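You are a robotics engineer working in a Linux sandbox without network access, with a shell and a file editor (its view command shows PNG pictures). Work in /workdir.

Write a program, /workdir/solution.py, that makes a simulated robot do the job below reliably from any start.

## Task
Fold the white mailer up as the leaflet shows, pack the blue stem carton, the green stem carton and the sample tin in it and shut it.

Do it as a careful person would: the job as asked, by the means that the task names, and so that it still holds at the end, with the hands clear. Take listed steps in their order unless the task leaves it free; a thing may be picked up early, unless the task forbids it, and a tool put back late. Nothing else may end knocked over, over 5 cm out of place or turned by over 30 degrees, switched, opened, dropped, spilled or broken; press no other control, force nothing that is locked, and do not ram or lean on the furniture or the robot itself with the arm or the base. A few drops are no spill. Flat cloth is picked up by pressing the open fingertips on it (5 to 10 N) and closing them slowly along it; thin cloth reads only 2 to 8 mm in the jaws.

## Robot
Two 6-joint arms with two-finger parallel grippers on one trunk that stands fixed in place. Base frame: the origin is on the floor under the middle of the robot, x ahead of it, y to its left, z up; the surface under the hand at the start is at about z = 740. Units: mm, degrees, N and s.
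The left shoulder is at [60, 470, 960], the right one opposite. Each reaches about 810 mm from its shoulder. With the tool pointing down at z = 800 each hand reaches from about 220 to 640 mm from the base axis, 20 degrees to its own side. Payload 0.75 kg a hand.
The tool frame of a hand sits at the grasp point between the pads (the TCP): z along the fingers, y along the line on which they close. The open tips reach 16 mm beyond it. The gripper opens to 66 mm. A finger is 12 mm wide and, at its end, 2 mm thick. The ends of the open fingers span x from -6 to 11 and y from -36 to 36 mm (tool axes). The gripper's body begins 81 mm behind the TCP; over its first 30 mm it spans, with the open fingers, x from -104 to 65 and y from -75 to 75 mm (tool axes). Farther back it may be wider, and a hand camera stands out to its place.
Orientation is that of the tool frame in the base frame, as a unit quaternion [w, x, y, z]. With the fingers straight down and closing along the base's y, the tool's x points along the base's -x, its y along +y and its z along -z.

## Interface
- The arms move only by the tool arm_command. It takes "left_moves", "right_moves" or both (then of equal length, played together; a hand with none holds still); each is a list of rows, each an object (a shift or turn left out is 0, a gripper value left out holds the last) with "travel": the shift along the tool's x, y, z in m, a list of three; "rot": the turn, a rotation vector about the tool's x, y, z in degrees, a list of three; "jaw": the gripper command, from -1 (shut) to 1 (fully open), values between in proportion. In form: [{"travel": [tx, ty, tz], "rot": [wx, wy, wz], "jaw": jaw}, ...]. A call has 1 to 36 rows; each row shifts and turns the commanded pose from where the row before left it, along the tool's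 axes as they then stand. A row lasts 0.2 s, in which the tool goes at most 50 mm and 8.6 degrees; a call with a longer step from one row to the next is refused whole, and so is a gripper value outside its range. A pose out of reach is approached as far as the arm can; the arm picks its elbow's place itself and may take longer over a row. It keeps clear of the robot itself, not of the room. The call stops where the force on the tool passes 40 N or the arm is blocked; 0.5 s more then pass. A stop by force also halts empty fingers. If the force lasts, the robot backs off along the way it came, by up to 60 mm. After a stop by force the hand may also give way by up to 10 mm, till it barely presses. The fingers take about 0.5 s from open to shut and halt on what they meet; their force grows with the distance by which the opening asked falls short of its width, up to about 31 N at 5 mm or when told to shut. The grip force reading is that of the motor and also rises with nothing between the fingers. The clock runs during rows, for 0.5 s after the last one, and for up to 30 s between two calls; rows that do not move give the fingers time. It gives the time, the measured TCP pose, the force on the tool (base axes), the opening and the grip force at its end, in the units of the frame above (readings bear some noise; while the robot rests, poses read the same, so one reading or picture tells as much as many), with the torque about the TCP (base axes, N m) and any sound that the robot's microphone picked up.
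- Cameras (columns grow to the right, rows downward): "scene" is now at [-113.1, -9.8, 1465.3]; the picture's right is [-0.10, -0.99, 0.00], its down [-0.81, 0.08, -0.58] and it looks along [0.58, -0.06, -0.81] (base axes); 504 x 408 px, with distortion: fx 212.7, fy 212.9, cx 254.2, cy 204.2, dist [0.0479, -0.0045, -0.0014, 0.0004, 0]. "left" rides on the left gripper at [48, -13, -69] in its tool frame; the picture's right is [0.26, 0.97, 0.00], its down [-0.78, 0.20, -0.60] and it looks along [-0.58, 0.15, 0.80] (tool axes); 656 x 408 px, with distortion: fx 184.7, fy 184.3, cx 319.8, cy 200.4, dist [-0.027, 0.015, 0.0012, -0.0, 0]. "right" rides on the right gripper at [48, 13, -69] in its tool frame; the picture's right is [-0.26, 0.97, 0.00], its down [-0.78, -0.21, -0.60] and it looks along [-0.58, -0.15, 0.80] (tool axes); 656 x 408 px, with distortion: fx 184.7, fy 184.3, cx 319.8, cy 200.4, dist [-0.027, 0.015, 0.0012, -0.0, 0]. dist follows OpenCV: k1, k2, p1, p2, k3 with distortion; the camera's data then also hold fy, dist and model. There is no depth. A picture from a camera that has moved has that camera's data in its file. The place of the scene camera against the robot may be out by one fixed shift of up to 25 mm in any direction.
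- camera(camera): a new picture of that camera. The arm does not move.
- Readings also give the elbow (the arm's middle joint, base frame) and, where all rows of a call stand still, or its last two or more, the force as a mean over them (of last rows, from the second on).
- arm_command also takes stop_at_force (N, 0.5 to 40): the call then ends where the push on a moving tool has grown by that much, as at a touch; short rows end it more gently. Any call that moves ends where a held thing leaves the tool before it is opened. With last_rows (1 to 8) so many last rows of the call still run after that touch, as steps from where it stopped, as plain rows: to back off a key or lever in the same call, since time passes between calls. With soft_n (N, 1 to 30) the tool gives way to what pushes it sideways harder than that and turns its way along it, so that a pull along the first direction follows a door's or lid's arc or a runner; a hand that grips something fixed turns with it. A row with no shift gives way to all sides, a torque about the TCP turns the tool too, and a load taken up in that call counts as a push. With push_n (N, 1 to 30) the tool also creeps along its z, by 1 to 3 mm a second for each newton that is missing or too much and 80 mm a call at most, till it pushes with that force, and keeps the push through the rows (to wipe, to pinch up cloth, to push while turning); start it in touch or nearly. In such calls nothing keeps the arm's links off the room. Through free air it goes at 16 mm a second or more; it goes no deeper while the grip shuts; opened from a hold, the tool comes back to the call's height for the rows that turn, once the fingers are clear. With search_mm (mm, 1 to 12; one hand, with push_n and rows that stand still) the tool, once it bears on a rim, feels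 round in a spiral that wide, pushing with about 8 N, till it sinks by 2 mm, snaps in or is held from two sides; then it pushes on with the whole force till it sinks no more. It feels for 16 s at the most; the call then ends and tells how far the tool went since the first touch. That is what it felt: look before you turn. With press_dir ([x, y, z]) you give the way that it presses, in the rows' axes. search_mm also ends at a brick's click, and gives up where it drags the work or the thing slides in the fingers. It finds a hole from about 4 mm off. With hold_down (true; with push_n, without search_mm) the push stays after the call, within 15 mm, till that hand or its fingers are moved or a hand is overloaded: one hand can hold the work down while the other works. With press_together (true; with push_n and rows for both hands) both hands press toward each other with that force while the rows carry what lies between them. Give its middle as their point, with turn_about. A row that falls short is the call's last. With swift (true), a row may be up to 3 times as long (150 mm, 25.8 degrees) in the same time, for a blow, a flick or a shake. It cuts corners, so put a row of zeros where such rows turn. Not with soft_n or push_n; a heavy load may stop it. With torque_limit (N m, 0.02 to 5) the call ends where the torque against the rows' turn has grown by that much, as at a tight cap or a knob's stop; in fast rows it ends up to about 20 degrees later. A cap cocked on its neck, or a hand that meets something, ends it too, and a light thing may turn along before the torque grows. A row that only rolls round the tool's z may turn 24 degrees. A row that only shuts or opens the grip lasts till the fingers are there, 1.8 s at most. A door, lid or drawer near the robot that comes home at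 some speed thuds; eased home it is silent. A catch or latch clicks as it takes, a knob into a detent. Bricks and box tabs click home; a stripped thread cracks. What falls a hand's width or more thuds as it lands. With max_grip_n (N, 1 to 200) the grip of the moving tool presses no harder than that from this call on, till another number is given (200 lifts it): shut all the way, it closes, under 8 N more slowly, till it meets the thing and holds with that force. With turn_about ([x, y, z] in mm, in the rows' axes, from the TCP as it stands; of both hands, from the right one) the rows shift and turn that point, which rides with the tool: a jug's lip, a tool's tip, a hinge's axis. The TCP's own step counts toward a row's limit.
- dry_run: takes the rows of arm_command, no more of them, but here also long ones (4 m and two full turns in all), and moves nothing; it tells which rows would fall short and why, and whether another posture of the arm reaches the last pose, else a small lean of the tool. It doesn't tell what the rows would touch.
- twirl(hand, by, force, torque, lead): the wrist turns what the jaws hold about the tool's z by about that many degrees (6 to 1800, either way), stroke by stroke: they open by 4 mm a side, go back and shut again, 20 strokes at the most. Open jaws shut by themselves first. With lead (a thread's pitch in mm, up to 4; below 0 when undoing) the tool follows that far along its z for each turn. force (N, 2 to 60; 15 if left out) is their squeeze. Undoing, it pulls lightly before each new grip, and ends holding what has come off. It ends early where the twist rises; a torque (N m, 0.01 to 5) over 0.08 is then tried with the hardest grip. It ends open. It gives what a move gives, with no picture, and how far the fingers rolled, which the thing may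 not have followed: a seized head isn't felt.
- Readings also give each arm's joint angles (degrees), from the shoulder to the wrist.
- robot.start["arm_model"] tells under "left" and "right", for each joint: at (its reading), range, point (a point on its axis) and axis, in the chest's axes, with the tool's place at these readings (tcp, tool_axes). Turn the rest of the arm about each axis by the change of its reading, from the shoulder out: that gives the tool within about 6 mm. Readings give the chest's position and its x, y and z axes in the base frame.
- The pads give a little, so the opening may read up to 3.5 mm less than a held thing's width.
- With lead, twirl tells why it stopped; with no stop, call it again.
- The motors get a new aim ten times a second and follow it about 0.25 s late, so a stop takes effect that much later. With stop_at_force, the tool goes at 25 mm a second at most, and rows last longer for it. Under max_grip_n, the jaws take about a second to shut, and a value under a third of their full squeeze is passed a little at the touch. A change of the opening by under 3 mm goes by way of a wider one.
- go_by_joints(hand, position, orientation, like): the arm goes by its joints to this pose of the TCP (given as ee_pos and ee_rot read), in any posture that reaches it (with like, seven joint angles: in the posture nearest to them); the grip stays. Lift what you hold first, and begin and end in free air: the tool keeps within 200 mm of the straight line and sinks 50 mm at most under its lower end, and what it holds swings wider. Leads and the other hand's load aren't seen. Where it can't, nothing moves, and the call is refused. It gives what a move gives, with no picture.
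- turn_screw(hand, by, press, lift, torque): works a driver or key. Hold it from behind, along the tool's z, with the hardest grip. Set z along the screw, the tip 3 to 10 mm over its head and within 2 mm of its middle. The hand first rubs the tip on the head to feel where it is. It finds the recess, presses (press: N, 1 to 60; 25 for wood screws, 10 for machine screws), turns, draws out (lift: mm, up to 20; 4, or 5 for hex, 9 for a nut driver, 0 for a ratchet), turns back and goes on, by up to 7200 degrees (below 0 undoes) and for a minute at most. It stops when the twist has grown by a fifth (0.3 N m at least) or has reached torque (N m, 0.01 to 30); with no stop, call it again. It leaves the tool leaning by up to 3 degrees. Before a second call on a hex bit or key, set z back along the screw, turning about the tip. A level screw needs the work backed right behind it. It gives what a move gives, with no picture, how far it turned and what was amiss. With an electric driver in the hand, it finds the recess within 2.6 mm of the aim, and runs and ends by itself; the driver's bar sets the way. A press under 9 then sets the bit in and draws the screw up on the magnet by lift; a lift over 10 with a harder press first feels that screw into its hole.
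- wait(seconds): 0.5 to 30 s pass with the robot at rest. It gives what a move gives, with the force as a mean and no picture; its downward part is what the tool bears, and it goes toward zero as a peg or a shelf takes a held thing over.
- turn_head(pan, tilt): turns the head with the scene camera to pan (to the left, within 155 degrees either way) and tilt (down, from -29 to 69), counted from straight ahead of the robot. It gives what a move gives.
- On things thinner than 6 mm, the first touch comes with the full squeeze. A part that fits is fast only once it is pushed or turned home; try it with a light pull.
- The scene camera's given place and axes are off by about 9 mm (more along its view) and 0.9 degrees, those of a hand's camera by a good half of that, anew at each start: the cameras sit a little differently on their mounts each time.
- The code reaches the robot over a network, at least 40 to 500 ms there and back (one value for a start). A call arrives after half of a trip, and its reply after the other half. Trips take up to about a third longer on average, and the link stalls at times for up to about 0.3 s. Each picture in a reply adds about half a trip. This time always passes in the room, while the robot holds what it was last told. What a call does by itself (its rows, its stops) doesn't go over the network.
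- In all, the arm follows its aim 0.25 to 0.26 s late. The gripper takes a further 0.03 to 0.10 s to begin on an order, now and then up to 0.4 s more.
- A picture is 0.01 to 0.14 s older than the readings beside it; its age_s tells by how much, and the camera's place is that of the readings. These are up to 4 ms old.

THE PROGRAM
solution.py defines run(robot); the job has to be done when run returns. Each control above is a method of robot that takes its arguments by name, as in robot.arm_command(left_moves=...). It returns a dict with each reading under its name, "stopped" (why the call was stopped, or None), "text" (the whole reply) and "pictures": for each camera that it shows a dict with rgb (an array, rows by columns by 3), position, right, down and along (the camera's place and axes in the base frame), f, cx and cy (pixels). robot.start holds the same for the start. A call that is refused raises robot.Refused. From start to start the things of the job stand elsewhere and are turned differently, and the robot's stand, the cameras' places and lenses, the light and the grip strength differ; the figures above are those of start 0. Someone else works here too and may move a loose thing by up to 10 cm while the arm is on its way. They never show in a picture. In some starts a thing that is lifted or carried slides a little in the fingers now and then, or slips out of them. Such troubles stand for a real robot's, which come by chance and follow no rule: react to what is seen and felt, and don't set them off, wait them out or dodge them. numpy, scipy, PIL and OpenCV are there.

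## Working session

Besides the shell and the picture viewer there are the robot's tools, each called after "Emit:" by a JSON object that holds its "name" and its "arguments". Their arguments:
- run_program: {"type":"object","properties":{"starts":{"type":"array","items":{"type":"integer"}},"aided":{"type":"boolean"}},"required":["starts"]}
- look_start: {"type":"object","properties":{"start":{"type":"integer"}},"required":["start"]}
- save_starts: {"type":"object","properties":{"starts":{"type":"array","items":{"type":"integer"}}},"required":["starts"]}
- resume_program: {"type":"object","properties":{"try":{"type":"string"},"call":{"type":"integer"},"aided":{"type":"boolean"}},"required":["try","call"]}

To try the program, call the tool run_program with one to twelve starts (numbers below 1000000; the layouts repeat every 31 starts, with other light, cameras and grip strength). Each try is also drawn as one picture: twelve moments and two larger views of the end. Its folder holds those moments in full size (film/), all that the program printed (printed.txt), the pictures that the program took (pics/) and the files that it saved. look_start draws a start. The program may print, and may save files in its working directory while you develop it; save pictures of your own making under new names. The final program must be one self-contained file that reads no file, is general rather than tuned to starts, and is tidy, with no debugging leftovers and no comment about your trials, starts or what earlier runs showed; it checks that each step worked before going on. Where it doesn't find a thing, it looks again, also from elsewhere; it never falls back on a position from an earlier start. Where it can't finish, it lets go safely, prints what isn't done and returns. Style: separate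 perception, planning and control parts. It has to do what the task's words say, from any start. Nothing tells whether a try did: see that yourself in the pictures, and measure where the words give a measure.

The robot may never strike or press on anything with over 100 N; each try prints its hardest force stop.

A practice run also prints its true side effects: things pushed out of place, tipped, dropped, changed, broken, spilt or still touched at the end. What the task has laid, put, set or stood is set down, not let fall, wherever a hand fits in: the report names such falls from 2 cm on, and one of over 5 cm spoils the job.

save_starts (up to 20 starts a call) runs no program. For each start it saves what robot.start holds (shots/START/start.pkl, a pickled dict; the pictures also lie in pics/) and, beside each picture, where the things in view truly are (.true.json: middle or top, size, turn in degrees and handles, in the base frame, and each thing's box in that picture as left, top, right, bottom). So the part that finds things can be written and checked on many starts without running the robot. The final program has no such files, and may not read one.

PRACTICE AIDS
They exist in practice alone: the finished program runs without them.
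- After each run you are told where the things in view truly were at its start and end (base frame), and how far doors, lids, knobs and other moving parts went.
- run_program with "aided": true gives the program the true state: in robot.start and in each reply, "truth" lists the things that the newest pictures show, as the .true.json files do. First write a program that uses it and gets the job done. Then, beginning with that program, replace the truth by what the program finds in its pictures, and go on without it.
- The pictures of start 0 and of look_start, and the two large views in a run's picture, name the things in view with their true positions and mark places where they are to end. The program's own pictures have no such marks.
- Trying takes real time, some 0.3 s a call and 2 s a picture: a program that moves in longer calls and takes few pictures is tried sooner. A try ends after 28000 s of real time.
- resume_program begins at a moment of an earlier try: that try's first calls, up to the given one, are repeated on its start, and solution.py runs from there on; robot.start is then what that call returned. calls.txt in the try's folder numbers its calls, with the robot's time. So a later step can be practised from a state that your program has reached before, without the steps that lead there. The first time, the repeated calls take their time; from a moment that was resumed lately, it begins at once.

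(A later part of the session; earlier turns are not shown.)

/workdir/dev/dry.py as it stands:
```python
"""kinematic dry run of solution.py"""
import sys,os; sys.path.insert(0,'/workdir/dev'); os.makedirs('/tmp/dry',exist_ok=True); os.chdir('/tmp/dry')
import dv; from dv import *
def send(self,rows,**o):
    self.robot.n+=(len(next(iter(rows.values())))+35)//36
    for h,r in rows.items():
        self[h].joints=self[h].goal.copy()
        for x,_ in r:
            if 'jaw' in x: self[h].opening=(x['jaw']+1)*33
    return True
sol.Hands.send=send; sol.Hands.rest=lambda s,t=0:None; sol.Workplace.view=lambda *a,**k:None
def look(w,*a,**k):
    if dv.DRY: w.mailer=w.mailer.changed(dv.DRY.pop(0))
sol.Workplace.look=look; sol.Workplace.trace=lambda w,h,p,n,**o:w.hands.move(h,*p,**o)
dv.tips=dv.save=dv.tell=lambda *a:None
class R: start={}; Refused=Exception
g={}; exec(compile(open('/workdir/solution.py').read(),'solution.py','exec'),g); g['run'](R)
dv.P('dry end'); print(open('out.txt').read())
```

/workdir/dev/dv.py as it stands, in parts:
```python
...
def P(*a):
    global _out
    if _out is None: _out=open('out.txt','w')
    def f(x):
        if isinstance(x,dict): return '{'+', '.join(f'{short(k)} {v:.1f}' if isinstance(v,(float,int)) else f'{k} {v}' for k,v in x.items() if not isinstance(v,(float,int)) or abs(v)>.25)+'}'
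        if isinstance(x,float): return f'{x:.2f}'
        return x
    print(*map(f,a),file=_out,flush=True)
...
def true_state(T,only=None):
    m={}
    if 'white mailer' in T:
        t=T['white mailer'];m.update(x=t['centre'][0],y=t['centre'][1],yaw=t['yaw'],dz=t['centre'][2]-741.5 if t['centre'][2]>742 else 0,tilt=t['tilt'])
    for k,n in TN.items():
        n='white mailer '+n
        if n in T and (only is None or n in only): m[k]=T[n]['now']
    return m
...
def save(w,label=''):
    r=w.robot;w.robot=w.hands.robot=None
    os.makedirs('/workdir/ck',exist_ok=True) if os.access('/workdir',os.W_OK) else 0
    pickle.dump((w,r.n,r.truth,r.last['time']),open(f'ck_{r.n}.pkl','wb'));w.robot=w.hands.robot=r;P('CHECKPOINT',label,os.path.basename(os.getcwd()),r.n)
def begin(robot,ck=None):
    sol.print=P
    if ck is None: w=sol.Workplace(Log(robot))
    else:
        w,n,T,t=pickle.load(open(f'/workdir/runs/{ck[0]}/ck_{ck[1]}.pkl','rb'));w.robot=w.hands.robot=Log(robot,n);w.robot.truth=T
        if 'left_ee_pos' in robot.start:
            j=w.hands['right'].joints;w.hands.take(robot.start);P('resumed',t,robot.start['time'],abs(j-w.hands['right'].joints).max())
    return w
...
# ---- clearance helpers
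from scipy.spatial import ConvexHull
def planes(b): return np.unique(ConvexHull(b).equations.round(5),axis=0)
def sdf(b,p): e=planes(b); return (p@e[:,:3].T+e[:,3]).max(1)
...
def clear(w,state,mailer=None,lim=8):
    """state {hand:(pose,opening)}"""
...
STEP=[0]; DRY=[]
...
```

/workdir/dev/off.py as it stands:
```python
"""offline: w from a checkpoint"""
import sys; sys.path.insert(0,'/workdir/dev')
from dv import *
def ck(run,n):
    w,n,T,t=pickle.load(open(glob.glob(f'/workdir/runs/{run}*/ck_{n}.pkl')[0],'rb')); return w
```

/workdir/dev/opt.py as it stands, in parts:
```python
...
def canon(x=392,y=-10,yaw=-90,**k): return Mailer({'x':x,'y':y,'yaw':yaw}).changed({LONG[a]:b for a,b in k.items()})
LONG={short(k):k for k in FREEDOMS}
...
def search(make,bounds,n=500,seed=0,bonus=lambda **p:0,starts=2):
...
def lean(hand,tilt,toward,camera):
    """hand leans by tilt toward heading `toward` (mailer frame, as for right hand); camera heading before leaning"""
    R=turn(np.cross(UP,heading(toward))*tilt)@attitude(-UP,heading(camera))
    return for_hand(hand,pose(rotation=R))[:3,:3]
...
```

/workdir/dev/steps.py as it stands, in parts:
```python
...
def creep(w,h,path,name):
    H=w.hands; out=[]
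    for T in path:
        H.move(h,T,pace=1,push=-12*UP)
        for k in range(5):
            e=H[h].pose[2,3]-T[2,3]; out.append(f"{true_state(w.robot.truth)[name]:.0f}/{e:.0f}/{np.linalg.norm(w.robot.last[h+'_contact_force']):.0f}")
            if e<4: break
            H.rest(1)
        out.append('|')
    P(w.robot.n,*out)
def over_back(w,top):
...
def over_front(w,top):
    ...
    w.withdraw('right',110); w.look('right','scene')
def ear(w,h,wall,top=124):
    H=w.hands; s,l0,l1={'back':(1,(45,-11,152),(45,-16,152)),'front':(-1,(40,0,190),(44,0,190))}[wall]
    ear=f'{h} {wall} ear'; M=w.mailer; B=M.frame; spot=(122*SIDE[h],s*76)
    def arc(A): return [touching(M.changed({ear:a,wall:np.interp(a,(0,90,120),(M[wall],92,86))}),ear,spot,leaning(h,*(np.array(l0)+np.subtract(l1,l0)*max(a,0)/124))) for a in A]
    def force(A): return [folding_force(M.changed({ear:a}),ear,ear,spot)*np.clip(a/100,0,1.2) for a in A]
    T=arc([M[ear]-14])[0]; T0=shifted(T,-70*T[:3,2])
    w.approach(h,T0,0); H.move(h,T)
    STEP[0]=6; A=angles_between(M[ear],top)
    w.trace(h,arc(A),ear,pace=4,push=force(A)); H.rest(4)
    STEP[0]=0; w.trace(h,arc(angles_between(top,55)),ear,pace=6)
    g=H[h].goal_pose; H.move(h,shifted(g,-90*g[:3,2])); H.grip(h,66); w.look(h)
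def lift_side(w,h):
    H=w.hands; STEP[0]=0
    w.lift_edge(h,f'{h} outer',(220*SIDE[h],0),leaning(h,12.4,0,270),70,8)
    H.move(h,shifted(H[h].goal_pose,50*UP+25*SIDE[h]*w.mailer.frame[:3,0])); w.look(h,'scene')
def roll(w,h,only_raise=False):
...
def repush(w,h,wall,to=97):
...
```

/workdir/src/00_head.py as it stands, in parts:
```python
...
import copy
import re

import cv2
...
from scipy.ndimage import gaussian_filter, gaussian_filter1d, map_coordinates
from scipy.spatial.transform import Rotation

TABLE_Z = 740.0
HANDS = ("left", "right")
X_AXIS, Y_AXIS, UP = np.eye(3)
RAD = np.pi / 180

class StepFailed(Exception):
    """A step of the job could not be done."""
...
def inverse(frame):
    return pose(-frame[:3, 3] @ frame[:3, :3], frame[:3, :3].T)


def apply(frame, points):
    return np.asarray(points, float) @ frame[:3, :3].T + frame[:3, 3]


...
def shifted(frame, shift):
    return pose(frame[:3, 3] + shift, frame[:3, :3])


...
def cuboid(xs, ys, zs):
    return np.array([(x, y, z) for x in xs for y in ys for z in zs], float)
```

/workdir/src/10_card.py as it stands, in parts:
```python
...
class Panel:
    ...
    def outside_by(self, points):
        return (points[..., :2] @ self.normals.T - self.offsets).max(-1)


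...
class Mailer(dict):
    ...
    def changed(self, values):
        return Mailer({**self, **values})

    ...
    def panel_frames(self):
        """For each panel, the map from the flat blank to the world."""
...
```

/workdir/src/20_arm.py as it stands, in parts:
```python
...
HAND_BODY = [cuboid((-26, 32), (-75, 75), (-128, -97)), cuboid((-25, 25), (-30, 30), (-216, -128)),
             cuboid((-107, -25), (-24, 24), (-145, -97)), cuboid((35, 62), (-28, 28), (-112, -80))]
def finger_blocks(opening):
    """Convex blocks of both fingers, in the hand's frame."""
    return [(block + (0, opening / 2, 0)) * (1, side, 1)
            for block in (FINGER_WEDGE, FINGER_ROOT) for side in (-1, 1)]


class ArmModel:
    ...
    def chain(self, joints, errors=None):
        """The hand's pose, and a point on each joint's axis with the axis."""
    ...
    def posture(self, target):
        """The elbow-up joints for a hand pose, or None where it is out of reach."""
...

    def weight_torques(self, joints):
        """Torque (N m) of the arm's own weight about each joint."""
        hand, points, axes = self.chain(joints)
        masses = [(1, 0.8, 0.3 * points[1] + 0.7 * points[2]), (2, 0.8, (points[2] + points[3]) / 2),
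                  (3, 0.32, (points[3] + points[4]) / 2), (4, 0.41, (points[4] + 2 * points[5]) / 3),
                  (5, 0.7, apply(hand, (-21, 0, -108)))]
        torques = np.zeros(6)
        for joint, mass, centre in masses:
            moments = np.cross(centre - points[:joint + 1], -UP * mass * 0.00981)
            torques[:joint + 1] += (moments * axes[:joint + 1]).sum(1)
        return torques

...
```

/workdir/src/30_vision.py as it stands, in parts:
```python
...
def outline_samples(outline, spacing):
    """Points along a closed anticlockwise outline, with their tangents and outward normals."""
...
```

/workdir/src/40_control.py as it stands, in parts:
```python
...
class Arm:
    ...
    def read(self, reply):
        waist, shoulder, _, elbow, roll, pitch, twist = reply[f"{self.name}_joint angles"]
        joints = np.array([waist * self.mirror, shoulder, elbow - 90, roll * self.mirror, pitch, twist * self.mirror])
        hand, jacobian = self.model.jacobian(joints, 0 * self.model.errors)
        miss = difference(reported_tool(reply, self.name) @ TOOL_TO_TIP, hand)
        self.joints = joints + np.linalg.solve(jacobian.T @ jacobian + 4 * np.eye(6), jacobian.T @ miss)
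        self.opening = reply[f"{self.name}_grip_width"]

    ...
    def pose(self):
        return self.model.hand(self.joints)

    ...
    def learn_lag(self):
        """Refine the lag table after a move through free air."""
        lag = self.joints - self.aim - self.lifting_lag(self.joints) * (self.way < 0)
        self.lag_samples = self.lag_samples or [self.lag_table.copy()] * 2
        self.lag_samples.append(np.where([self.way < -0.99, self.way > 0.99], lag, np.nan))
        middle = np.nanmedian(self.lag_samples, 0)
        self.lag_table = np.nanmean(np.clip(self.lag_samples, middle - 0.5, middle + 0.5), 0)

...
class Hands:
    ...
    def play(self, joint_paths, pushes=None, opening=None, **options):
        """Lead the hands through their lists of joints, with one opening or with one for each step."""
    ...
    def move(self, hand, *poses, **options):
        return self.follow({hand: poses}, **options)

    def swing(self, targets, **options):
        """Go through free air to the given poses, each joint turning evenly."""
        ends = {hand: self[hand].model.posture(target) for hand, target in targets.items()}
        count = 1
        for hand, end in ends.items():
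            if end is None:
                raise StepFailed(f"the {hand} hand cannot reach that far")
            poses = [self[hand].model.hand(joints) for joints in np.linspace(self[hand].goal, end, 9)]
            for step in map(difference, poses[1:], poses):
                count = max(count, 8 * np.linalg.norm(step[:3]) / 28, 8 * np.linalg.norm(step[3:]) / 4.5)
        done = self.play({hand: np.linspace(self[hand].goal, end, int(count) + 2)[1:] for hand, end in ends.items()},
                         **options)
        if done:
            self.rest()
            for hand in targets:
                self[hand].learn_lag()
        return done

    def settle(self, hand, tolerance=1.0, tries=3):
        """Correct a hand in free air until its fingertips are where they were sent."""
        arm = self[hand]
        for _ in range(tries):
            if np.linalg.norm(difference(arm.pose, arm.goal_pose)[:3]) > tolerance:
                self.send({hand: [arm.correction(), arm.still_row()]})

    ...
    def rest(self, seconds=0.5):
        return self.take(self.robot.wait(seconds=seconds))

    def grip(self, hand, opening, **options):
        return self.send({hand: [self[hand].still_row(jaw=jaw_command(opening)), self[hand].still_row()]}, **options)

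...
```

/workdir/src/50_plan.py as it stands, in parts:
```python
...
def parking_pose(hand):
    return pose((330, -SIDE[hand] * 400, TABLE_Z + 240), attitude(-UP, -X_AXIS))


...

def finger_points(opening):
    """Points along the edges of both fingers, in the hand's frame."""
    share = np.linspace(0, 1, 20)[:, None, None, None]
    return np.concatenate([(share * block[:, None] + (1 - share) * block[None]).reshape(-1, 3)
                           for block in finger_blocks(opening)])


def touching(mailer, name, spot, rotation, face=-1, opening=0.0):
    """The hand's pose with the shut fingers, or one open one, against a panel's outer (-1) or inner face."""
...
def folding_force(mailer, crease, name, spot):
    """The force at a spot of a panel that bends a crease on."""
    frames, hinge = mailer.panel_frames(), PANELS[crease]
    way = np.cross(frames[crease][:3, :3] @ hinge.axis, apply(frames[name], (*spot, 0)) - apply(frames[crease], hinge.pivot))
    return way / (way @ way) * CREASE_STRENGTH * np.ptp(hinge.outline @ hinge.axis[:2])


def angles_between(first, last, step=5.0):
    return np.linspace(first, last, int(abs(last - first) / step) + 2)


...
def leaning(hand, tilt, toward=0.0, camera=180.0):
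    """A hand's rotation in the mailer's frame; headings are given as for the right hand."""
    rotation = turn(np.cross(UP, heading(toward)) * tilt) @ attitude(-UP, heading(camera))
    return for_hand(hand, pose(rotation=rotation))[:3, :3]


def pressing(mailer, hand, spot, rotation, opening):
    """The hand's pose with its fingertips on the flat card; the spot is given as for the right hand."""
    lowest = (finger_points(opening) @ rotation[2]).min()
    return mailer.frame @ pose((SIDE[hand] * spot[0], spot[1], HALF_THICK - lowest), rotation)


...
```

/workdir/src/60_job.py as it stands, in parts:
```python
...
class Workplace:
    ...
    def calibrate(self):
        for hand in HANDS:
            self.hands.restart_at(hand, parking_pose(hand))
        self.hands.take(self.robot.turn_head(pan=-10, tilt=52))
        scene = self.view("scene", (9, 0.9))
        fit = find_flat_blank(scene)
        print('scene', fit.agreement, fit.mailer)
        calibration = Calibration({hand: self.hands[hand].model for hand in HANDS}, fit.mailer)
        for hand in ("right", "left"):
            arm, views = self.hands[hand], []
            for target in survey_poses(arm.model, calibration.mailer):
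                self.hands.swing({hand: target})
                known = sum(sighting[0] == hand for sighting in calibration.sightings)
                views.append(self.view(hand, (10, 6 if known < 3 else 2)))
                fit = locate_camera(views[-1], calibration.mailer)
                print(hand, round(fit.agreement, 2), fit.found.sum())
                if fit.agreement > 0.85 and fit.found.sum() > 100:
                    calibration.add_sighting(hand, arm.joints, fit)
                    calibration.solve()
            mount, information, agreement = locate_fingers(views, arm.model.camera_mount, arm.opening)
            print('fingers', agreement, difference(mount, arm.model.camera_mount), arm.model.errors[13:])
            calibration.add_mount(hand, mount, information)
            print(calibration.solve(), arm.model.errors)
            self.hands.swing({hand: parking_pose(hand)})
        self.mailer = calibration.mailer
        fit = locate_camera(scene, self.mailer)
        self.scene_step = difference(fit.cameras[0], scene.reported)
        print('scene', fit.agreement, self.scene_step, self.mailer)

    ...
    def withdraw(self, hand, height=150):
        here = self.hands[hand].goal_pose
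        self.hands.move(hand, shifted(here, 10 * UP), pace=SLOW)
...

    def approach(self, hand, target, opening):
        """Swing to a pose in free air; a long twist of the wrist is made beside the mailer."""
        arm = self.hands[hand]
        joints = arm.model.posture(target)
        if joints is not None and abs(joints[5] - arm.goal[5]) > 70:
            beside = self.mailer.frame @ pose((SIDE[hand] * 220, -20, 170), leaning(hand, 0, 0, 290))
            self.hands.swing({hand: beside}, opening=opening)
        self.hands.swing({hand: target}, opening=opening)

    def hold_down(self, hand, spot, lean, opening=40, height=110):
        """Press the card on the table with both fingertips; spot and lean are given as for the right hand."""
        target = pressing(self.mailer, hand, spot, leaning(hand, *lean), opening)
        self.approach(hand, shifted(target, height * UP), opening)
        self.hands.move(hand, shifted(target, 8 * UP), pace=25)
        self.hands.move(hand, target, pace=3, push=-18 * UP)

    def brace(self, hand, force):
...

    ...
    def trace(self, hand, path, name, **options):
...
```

Emit:
{"name": "resume_program", "arguments": {"try": "035_start14", "call": 179, "aided": true}}

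```text
start 14: the program ran to its end; ended at 530 s after 77 calls; force stops 1, the hardest at 49 N; side effects: stem mailer lid is still touched; stem mailer flap is still touched; picture: runs/044_start14/film.png
truly, at the start (base frame, mm): white mailer middle [390.0, -103.0, 741.0], turned -97.0 degrees; blue stem carton middle [433.0, 169.0, 749.0], turned 9.0 degrees; white mailer inside top [394.0, -104.0, 743.0], turned -97.0 degrees; green stem carton middle [411.0, -459.0, 749.0], turned -29.0 degrees; sample tin middle [474.0, -349.0, 748.0], turned -98.0 degrees; white mailer right inner wall middle [365.0, -291.0, 741.0], turned to 0.0 degrees (shut 90.0, open 0.0); white mailer right wall top middle [370.0, -257.0, 741.0], turned to 0.0 degrees (shut 90.0, open 0.0); white mailer right outer wall middle [374.0, -222.0, 741.0], turned to -0.0 degrees (shut 90.0, open 0.0); white mailer right front ear middle [292.0, -200.0, 741.0], turned to -0.0 degrees (shut 90.0, open 0.0); white mailer right back ear middle [459.0, -222.0, 741.0], turned to 0.0 degrees (shut 90.0, open 0.0); white mailer left front ear middle [321.0, 16.0, 741.0], turned to -0.0 degrees (shut 90.0, open 0.0); white mailer right lid wing middle [545.0, -225.0, 741.0], turned to 0.0 degrees (shut 90.0, open 0.0); white mailer left outer wall middle [405.0, 16.0, 741.0], turned to -0.0 degrees (shut 90.0, open 0.0); white mailer left wall top middle [410.0, 50.0, 741.0], turned to 0.0 degrees (shut 90.0, open 0.0); white mailer front wall middle [305.0, -92.0, 741.0], turned to 0.0 degrees (shut 90.0, open 0.0); white mailer back wall middle [475.0, -114.0, 741.0], turned to -0.0 degrees (shut 90.0, open 0.0)
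truly, at the end (base frame, mm): white mailer middle [428.0, -133.0, 754.0], turned -122.0 degrees; blue stem carton middle [558.0, 166.0, 749.0], turned 0.0 degrees; white mailer inside top [431.0, -135.0, 756.0], turned -122.0 degrees; green stem carton middle [411.0, -459.0, 749.0], turned -29.0 degrees; sample tin middle [474.0, -349.0, 748.0], turned -98.0 degrees; white mailer right front ear middle [301.0, -181.0, 750.0], turned to 12.7 degrees (shut 90.0, open 0.0); white mailer left front ear middle [416.0, 3.0, 745.0], turned to 0.0 degrees (shut 90.0, open 0.0); white mailer right lid wing middle [324.0, -186.0, 767.0], turned to -1.3 degrees (shut 90.0, open 0.0); white mailer right wall top middle [345.0, -264.0, 754.0], turned to 0.0 degrees (shut 90.0, open 0.0); white mailer tuck flap middle [312.0, -60.0, 747.0], turned to -4.8 degrees (shut 90.0, open 0.0); white mailer right inner wall middle [326.0, -293.0, 755.0], turned to 0.3 degrees (shut 90.0, open 0.0); white mailer left lid wing middle [431.0, -17.0, 766.0], turned to 0.0 degrees (shut 90.0, open 0.0); white mailer right outer wall middle [363.0, -235.0, 754.0], turned to 0.2 degrees (shut 90.0, open 0.0); white mailer front wall middle [357.0, -89.0, 745.0], turned to 19.1 degrees (shut 90.0, open 0.0); white mailer lid middle [378.0, -101.0, 766.0], turned to 28.4 degrees (shut 90.0, open 0.0); white mailer right back ear middle [398.0, -231.0, 792.0], turned to -55.5 degrees (shut 90.0, open 0.0)
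truly, parts that move: white mailer right inner wall turns from 90 (shut) to 0 (open) degrees: 0 at the start, 0 to 0.8 on the way, 0.3 at the end; white mailer right wall top turns from 90 (shut) to 0 (open) degrees: 0 at the start, 0 to 0.8 on the way, 0 at the end; white mailer right outer wall turns from 90 (shut) to 0 (open) degrees: -0 at the start, -0 to 1.1 on the way, 0.2 at the end; white mailer right front ear turns from 90 (shut) to 0 (open) degrees: -0 at the start, -0 to 17.3 on the way, 12.7 at the end; white mailer right back ear turns from 90 (shut) to 0 (open) degrees: 0 at the start, -78.8 to 16.3 on the way, -55.5 at the end; white mailer left front ear turns from 90 (shut) to 0 (open) degrees: -0 at the start, -0 to -0 on the way, 0 at the end; white mailer right lid wing turns from 90 (shut) to 0 (open) degrees: 0 at the start, -1.9 to 0.1 on the way, -1.3 at the end; white mailer left outer wall turns from 90 (shut) to 0 (open) degrees: -0 at the start, -0.1 to 0.5 on the way, 0.2 at the end
```

```bash
cd /workdir && ./o
```

```text
== /workdir/runs/044_start14
resumed 355.90 355.90 0.02
  !! 188 right far -56
  !! 189 right far -46
190 tuck/lid/back ? 2 141 e[1,-5,6] @ 393.00 -13.00 -90.00 0
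197 144/2/19 | 148/3/24 | 150/6/24 152/4/20 155/1/18 | 161/1/20 | 162/4/21 |
{back 162.5, lid -1.2, front 46.5, Lbe -78.1}
     right tip [12.  -0.3 20. ] goal [10.   0.5 16.8] F [-2.  5. 20.] w 0.00
200 tuck/lid/back 1 2 100 e[2,-1,1] @ 392.00 -13.00 -90.00 0
203 look 0.88 {x 392.4, y -9.9, z 741.5, yaw -89.6, front 46.5, back 99.7, lid 1.7, tuck 0.9, Lbe -43.3, Ltop 1.4, Rfe 12.4, Rbe -78.1, Rwing -1.3}
208 Lfe/front 0 33 e[6,1,-1] @ 392.00 -13.00 -90.00 0
219 29/-6/23 | 24/-7/24 | 24/-4/30 | 23/-1/31 | 23/2/27 | 22/6/38 22/6/36 22/6/36 22/6/35 22/6/33 |
{front 21.2, Rfe ?}
     right tip [-40.4 -12.3  21. ] goal [-42.   -2.2  15.3] F [ 14. -13.  25.] w 0.00
221 front 33 e[2,1,3] @ 394.00 -13.00 -90.00 0
225 look 0.80 {x 393.8, y -9.3, z 741.5, yaw -89.2, front 33.3, back 130.6, lid 14.6, tuck 1.1, Lbe -45.2, Ltop 1.4, Rfe 12.4, Rbe -78.8, Rwing -1.3}
CHECKPOINT  044_start14 225
230 look 0.54 {x 388.0, y -61.8, z 741.5, yaw -75.8, front 33.3, back 130.2, lid 14.6, tuck 1.1, Lbe -45.1, Ltop 0.8, Rfe 12.9, Rbe -45.1, Rwing -0.3, Rtop 0.8, Rinner 0.8}
246 Rbe/back -50 153 T14 e[-4,1,7] | -48 153 T3 e[0,2,8] | -49 154 e[6,7,10] | -59 156 e[7,7,8] | -66 158 T2 e[2,3,7] | -67 158 T4 e[1,4,8] @ 438.00 -121.00 -116.00 4
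248 Rbe/back -64 158 e[-3,2,7] @ 431.00 -127.00 -119.00 0
251 look 0.11 {x 426.0, y -128.9, z 741.5, yaw -122.3, front 16.4, back 154.0, lid 29.8, tuck -4.4, Lbe -67.2, Ltop 0.8, Rfe 11.1, Rbe -55.5, Rwing -1.7, Router 0.3, Rinner 0.3}
  >> 254 right hand out of reach, approached as far as the arm can: row 23 (row 23: the arm would meet the robot's body; short by 7.0 mm and 4.0 degrees)
STOP 256 stopped in row 2 (right hand): the force on the tool passed its limit at 49 N (the readings are
EXC StepFailed('a hand met more force than it may') ['dv.py:154', 'solution.py:12', 'steps.py:42', '40_control.py:188', '40_control.py:185', 'dv.py:150', '40_control.py:163', '40_control.py:136']
17:32:46
```

```bash
cd /workdir && cat > /tmp/a.py <<'E'
import sys; sys.path.insert(0,'/workdir/dev')
from opt import *
for wall,s in (('back',1),('front',-1)):
  n='R'+wall[0]+'e'
  def make(t0,d0,c0,t1,d1,c1,t2,d2,c2):
    out=[]
    for a in (-30,40,90,120,148):
        M=canon(**{'back':85,'front':86,'lid':1,'Rbe':85,'Rfe':-15,n:a,wall:np.interp(a,(40,90,148),(90,87,78))})
        R=lean('right',*[np.interp(a,(0,90,148),v) for v in ((t0,t1,t2),(d0,d1,d2),(c0,c1,c2))])
        out.append((M,{'right':(touching(M,LONG[n],(124,s*82),R),0,[n]),'left':(pressing(M,'left',(55,-8),leaning('left',27,-22,90),30),30,['floor'])}))
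    return out
  for c in ((130,230),(70,150))[:1+(s>0)]: search(make,dict(t0=(30,52),d0=(-20,40),c0=c,t1=(25,55),d1=(-40,20),c1=c,t2=(20,58),d2=(-50,10) if s>0 else (-10,50),c2=c),n=700,starts=1)
E
python3 /tmp/a.py
```

```text
-14.4 t0=51 d0=10 c0=151 t1=48 d1=-6 c1=170 t2=30 d2=-50 c2=200 | r.pitch@3 -1; r.rail-Rwing@3 4; r.cam-Rwing@1 5; l.pitch@0 5; r.table@1 9; r.rail-lid@4 10; l.cam-Lwing@0 11
-13.7 t0=50 d0=20 c0=136 t1=52 d1=-8 c1=79 t2=46 d2=-19 c2=135 | r.cam-Rwing@3 -1; l.pitch@0 5; r.roll@3 7; r.rail-Rwing@2 10; r.r--Rwing@1 11; r.pitch@4 11; l.cam-Lwing@0 11
-6.5 t0=35 d0=16 c0=158 t1=43 d1=-10 c1=187 t2=20 d2=-5 c2=178 | l.pitch@0 5; r.rail-Rwing@3 12; r.r--front@4 13; r.pitch@3 13; r.r--Rfe@4 14; l.r--Lfe@0 15; l.r--front@0 16
```

```bash
cd /workdir && python3 - <<'E'
s=open('src/00_head.py').read()
s=s.replace("from scipy.spatial.transform","from scipy.spatial import ConvexHull\nfrom scipy.spatial.transform")
s=s.replace("TABLE_Z = 740.0\n","TABLE_Z = 740.0\nSTAND_X, STAND_Z = 200.0, 833.0  # the upper front edge of the robot's own stand\n")
s+='''

def filled(block, count):
    """Points on the lines between all corners of a block."""
    share = np.linspace(0, 1, count)[:, None, None, None]
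    return np.unique((share * block[:, None] + (1 - share) * block[None]).reshape(-1, 3).round(3), axis=0)
'''
open('src/00_head.py','w').write(s)
s=open('src/50_plan.py').read()
s=s.replace('''    share = np.linspace(0, 1, 20)[:, None, None, None]
    return np.concatenate([(share * block[:, None] + (1 - share) * block[None]).reshape(-1, 3)
                           for block in finger_blocks(opening)])
''','''    return np.concatenate([filled(block, 20) for block in finger_blocks(opening)])
''').replace("def finger_points(","@functools.cache\ndef finger_points(")
s+='''

@functools.cache
def panel_points(name):
    panel = PANELS[name]
    low, high = panel.outline.min(0) + 3, panel.outline.max(0)
    grid = cuboid(np.arange(low[0], high[0], 8), np.arange(low[1], high[1], 8), [0])
    return np.r_[grid[panel.outside_by(grid) < 0], outline_samples(panel.outline, 5)[0]]


@functools.cache
def hand_shape(opening):
    """Corners of a hand's blocks, their bounding planes, and where each block's planes begin."""
    blocks = finger_blocks(opening) + HAND_BODY
    planes = [np.unique(ConvexHull(block).equations.round(5), axis=0) for block in blocks]
    return (np.concatenate([filled(block, 3) for block in blocks]), np.concatenate(planes),
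            np.cumsum([0] + [len(part) for part in planes[:-1]]))


class Surroundings:
    """What one hand has to keep clear of on its way: the mailer, the things, the other arm, table and stand."""

    def __init__(self, arm, other, mailer, things):
        self.arm = arm
        card = [apply(frame, panel_points(name)) for name, frame in mailer.panel_frames().items()]
        blocks = other.model.blocks(other.joints, other.opening) + list(things)
        self.points = np.concatenate(card + [filled(block, 4) for block in blocks])

    def clearance(self, joints, opening):
        corners, planes, starts = hand_shape(round(opening))
        hand, pivots, _ = self.arm.model.chain(joints)
        gaps = np.maximum.reduceat(planes[:, :3] @ apply(inverse(hand), self.points).T + planes[:, 3:], starts)
        x, _, z = apply(hand, corners).T
        forearm, offsets = pivots[4] - pivots[2], self.points - pivots[2]
        offsets -= np.outer(np.clip(offsets @ forearm / (forearm @ forearm), 0, 1), forearm)
        return min(gaps.min(), z.min() - TABLE_Z, np.maximum(x - STAND_X, z - STAND_Z).min(),
                   np.linalg.norm(offsets, axis=1).min() - 40)

    def shortfall(self, route, opening):
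        """By how much a route through the given postures comes too close; next to its ends it may come closer."""
        path = self.arm.model.joint_path(route, 12.0, 3.0)
        gaps = np.array([self.clearance(joints, opening) for joints in path])
        steps = np.arange(len(path))
        return (np.minimum(np.minimum(gaps[0] + steps, gaps[-1] + steps[::-1]) - 3, 25) - gaps).max()

    def route(self, target, opening, detours):
        """Postures that lead to a pose: straight, or by the first detour that keeps clear."""
        model, best = self.arm.model, None
        for detour in [[]] + detours:
            route = [self.arm.goal] + [model.posture(place) for place in detour + [target]]
            if all(joints is not None for joints in route):
                shortfall = self.shortfall(route, opening)
                if best is None or shortfall < best[0]:
                    best = shortfall, route
                if shortfall <= 0:
                    break
        if best is None:
            raise StepFailed(f"the {self.arm.name} hand cannot reach that far")
        if best[0] > 0: print('   !! route short', self.arm.name, best[0], len(best[1]))
        return best[1]
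'''
open('src/50_plan.py','w').write(s)
s=open('src/00_head.py').read().replace("import re\n","import functools\nimport re\n"); open('src/00_head.py','w').write(s)
s=open('src/20_arm.py').read()
s=s.replace('''    def weight_torques(''','''    def joint_path(self, route, shift, angle):
        """Postures along a route on which each joint turns evenly, in steps of at most this shift and angle."""
        path = [route[0]]
        for start, end in zip(route, route[1:]):
            poses = [self.hand(joints) for joints in np.linspace(start, end, 9)]
            steps = np.array(list(map(difference, poses[1:], poses))).reshape(-1, 2, 3)
            path += list(np.linspace(start, end, int(8 * (np.linalg.norm(steps, axis=2) / (shift, angle)).max()) + 2)[1:])
        return path

    def weight_torques(''')
open('src/20_arm.py','w').write(s)
s=open('src/40_control.py').read()
a=s.index("    def swing("); b=s.index("    def settle(")
s=s[:a]+'''    def swing(self, hand, route, opening=None):
        """Go through free air by way of the given postures."""
        self.play({hand: self[hand].model.joint_path(route, 28.0, 5.5)[1:] + [route[-1]] * 2}, opening=opening)
        self[hand].learn_lag()

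'''+s[b:]
open('src/40_control.py','w').write(s)
s=open('src/60_job.py').read()
a=s.index("    def approach("); b=s.index("    def hold_down(")
s=s[:a]+'''    def approach(self, hand, target, opening):
        """Go to a pose in free air, round whatever stands in the way."""
        arm, frame = self.hands[hand], self.mailer.frame
        here, aside = arm.goal_pose, SIDE[hand] * frame[:3, 0]
        beside = frame @ pose((SIDE[hand] * 240, -30, 170), leaning(hand, 10, 0, 250))
        shifts = [60 * UP, 80 * aside + 40 * UP, 140 * UP, 170 * aside + 60 * UP]
        detours = [[shifted(here, shift), shifted(target, shift)] for shift in shifts] + [[beside]]
        detours += [[shifted(here, shift), beside] + last for shift in shifts for last in ([], [shifted(target, 70 * UP)])]
        surroundings = Surroundings(arm, self.hands[OTHER[hand]], self.mailer, [])
        self.hands.swing(hand, surroundings.route(target, opening, detours), opening)

'''+s[b:]
s=s.replace("self.hands.swing({hand: target})","self.hands.swing(hand, [arm.goal, arm.model.posture(target)])").replace("self.hands.swing({hand: parking_pose(hand)})","self.hands.swing(hand, [arm.goal, arm.model.posture(parking_pose(hand))])")
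open('src/60_job.py','w').write(s)
s=open('src/00_head.py').read().replace('HANDS = ("left", "right")\n','HANDS = ("left", "right")\nOTHER = {"left": "right", "right": "left"}\n'); open('src/00_head.py','w').write(s)

s=open('dev/steps.py').read()
s=s.replace("out.append(f\"{true_state(w.robot.truth)[name]:.0f}/{e:.0f}/{np.linalg.norm(w.robot.last[h+'_contact_force']):.0f}\")","out.append(f\"{true_state(w.robot.truth)[name]:.0f}/{e:.0f}\")")
a=s.index("def ear("); b=s.index("def lift_side(")
s=s[:a]+'''def ear(w,h,wall):
    H=w.hands; s,top,L={'back':(1,141,((50,5,152),(48,-6,160),(46,-17,155))),'front':(-1,150,((38,10,170),(42,-5,185),(25,0,180)))}[wall]
    ear=f'{h} {wall} ear'; M=w.mailer; B=M.frame; spot=(123*SIDE[h],s*80)
    def st(a): return M.changed({ear:a,wall:np.interp(a,(M[ear],40,90,148),(M[wall],93,89,80))})
    def arc(A): return [touching(st(a),ear,spot,leaning(h,*[np.interp(a,(0,90,148),v) for v in np.transpose(L)])) for a in A]
    def force(A): return [folding_force(st(a),ear,ear,spot)*np.clip(a/100,0,1.4) for a in A]
    T=arc([M[ear]-14])[0]; T0=shifted(T,-70*T[:3,2])
    w.approach(h,T0,0); H.move(h,T)
    P(clear(w,{h:(arc([top])[0],0)},st(top),4))
    STEP[0]=7; A=angles_between(M[ear],top)
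    w.trace(h,arc(A),ear,pace=4,push=force(A)); H.rest(4)
    STEP[0]=0; w.trace(h,arc(angles_between(top,65)),ear,pace=6)
    g=H[h].goal_pose; H.move(h,shifted(g,-90*g[:3,2])); H.grip(h,66); w.look(h,OTHER[h])
'''+s[b:]
open('dev/steps.py','w').write(s)
E
cat > solution.py <<'E'
import sys; sys.path.insert(0,'/workdir/dev')
from steps import *
@main
def run(robot):
    w=begin(robot,('035_start14',179)); H=w.hands
    DRY[:]=[{'back':89},{'front':89},{'right back ear':-20,'right front ear':-20},{'right back ear':80},{'right front ear':80},{},{'right outer':30},{'right outer':50}]
    w.hold_down('left',(145,0),(40,0,180),height=60)
    over_back(w,153); over_front(w,153); save(w)
    w.withdraw('left',100)
    w.approach('right',w.mailer.frame@pose((190,0,110),leaning('right',35,0,180)),66); w.look('right')
    w.hold_down('left',(52,-12),(26,-15,90),30,170)
    ear(w,'right','back'); ear(w,'right','front'); save(w)
    w.brace('left',(3,0,0)); lift_side(w,'right'); roll(w,'right',True); save(w)
    for wall in ('back','front'):
        if w.mailer[wall]<86: repush(w,'right',wall)
    w.look('left'); roll(w,'right'); save(w)
E
time python3 dev/dry.py | grep -v '?'
```

```text
  !! 183 right far -45
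  !! 184 right far -56
  !! 185 right far -46
189 41/0 | 41/0 | 41/0 |
198 53/-0 | 53/-0 | 53/-0 |
r.f--Rbe 0; r.f+-Rbe -0; r.rail-Rwing -5
r.f--Rfe -0
dry end

real	0m4.124s
user	0m6.016s
sys	0m0.794s
```

```bash
cd /workdir; ls; ls src dev runs; wc -l src/* dev/*.py; cat o; cat solution.py
```

```text
ck
dev
o
pics
runs
shots
solution.py
src
start0
summ.py
dev:
Ts.pkl
__pycache__
cal_005_start0.pkl
cal_005_start21.pkl
cam0.py
dry.py
dv.py
force.py
h0.py
hist.py
lag.py
mont.py
off.py
opt.py
rect.py
resync.py
servo.py
steps.py
t1.py
t2.py
t3.py
t4.py
t5.py
t6.py
t7.py
t8.py
t9.py
tip.py

runs:
003_start0
004_start0
005_start0
005_start21
006_start0
007_start0
008_start14
009_start14
010_start14
011_start14
012_start14
013_start14
014_start14
015_start14
016_start14
017_start14
018_start14
019_start14
020_start14
021_start14
022_start14
023_start14
024_start14
025_start14
026_start14
027_start14
028_start14
029_start14
030_start14
031_start14
032_start14
033_start14
034_start14
035_start14
036_start14
037_start14
038_start14
039_start14
040_start14
041_start14
042_start14
043_start14
044_start14

src:
00_head.py
10_card.py
20_arm.py
30_vision.py
40_control.py
50_plan.py
60_job.py
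    85 src/00_head.py
    94 src/10_card.py
   128 src/20_arm.py
   322 src/30_vision.py
   218 src/40_control.py
   181 src/50_plan.py
    99 src/60_job.py
    23 dev/cam0.py
    18 dev/dry.py
   157 dev/dv.py
    14 dev/force.py
    48 dev/h0.py
    11 dev/hist.py
    10 dev/lag.py
    16 dev/mont.py
     5 dev/off.py
    75 dev/opt.py
    21 dev/rect.py
    21 dev/resync.py
     7 dev/servo.py
    76 dev/steps.py
    12 dev/t1.py
    41 dev/t2.py
    14 dev/t3.py
    32 dev/t4.py
    51 dev/t5.py
    37 dev/t6.py
    23 dev/t7.py
    22 dev/t8.py
    10 dev/t9.py
    14 dev/tip.py
  1885 total
#!/bin/bash
d=$(ls -d /workdir/runs/* | tail -1); n=$(basename $d | cut -d_ -f1); for d in /workdir/runs/${n}_*; do echo "== $d"; cat $d/out.txt; done; date +%T
import sys; sys.path.insert(0,'/workdir/dev')
from steps import *
@main
def run(robot):
    w=begin(robot,('035_start14',179)); H=w.hands
    DRY[:]=[{'back':89},{'front':89},{'right back ear':-20,'right front ear':-20},{'right back ear':80},{'right front ear':80},{},{'right outer':30},{'right outer':50}]
    w.hold_down('left',(145,0),(40,0,180),height=60)
    over_back(w,153); over_front(w,153); save(w)
    w.withdraw('left',100)
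    w.approach('right',w.mailer.frame@pose((190,0,110),leaning('right',35,0,180)),66); w.look('right')
    w.hold_down('left',(52,-12),(26,-15,90),30,170)
    ear(w,'right','back'); ear(w,'right','front'); save(w)
    w.brace('left',(3,0,0)); lift_side(w,'right'); roll(w,'right',True); save(w)
    for wall in ('back','front'):
        if w.mailer[wall]<86: repush(w,'right',wall)
    w.look('left'); roll(w,'right'); save(w)
```

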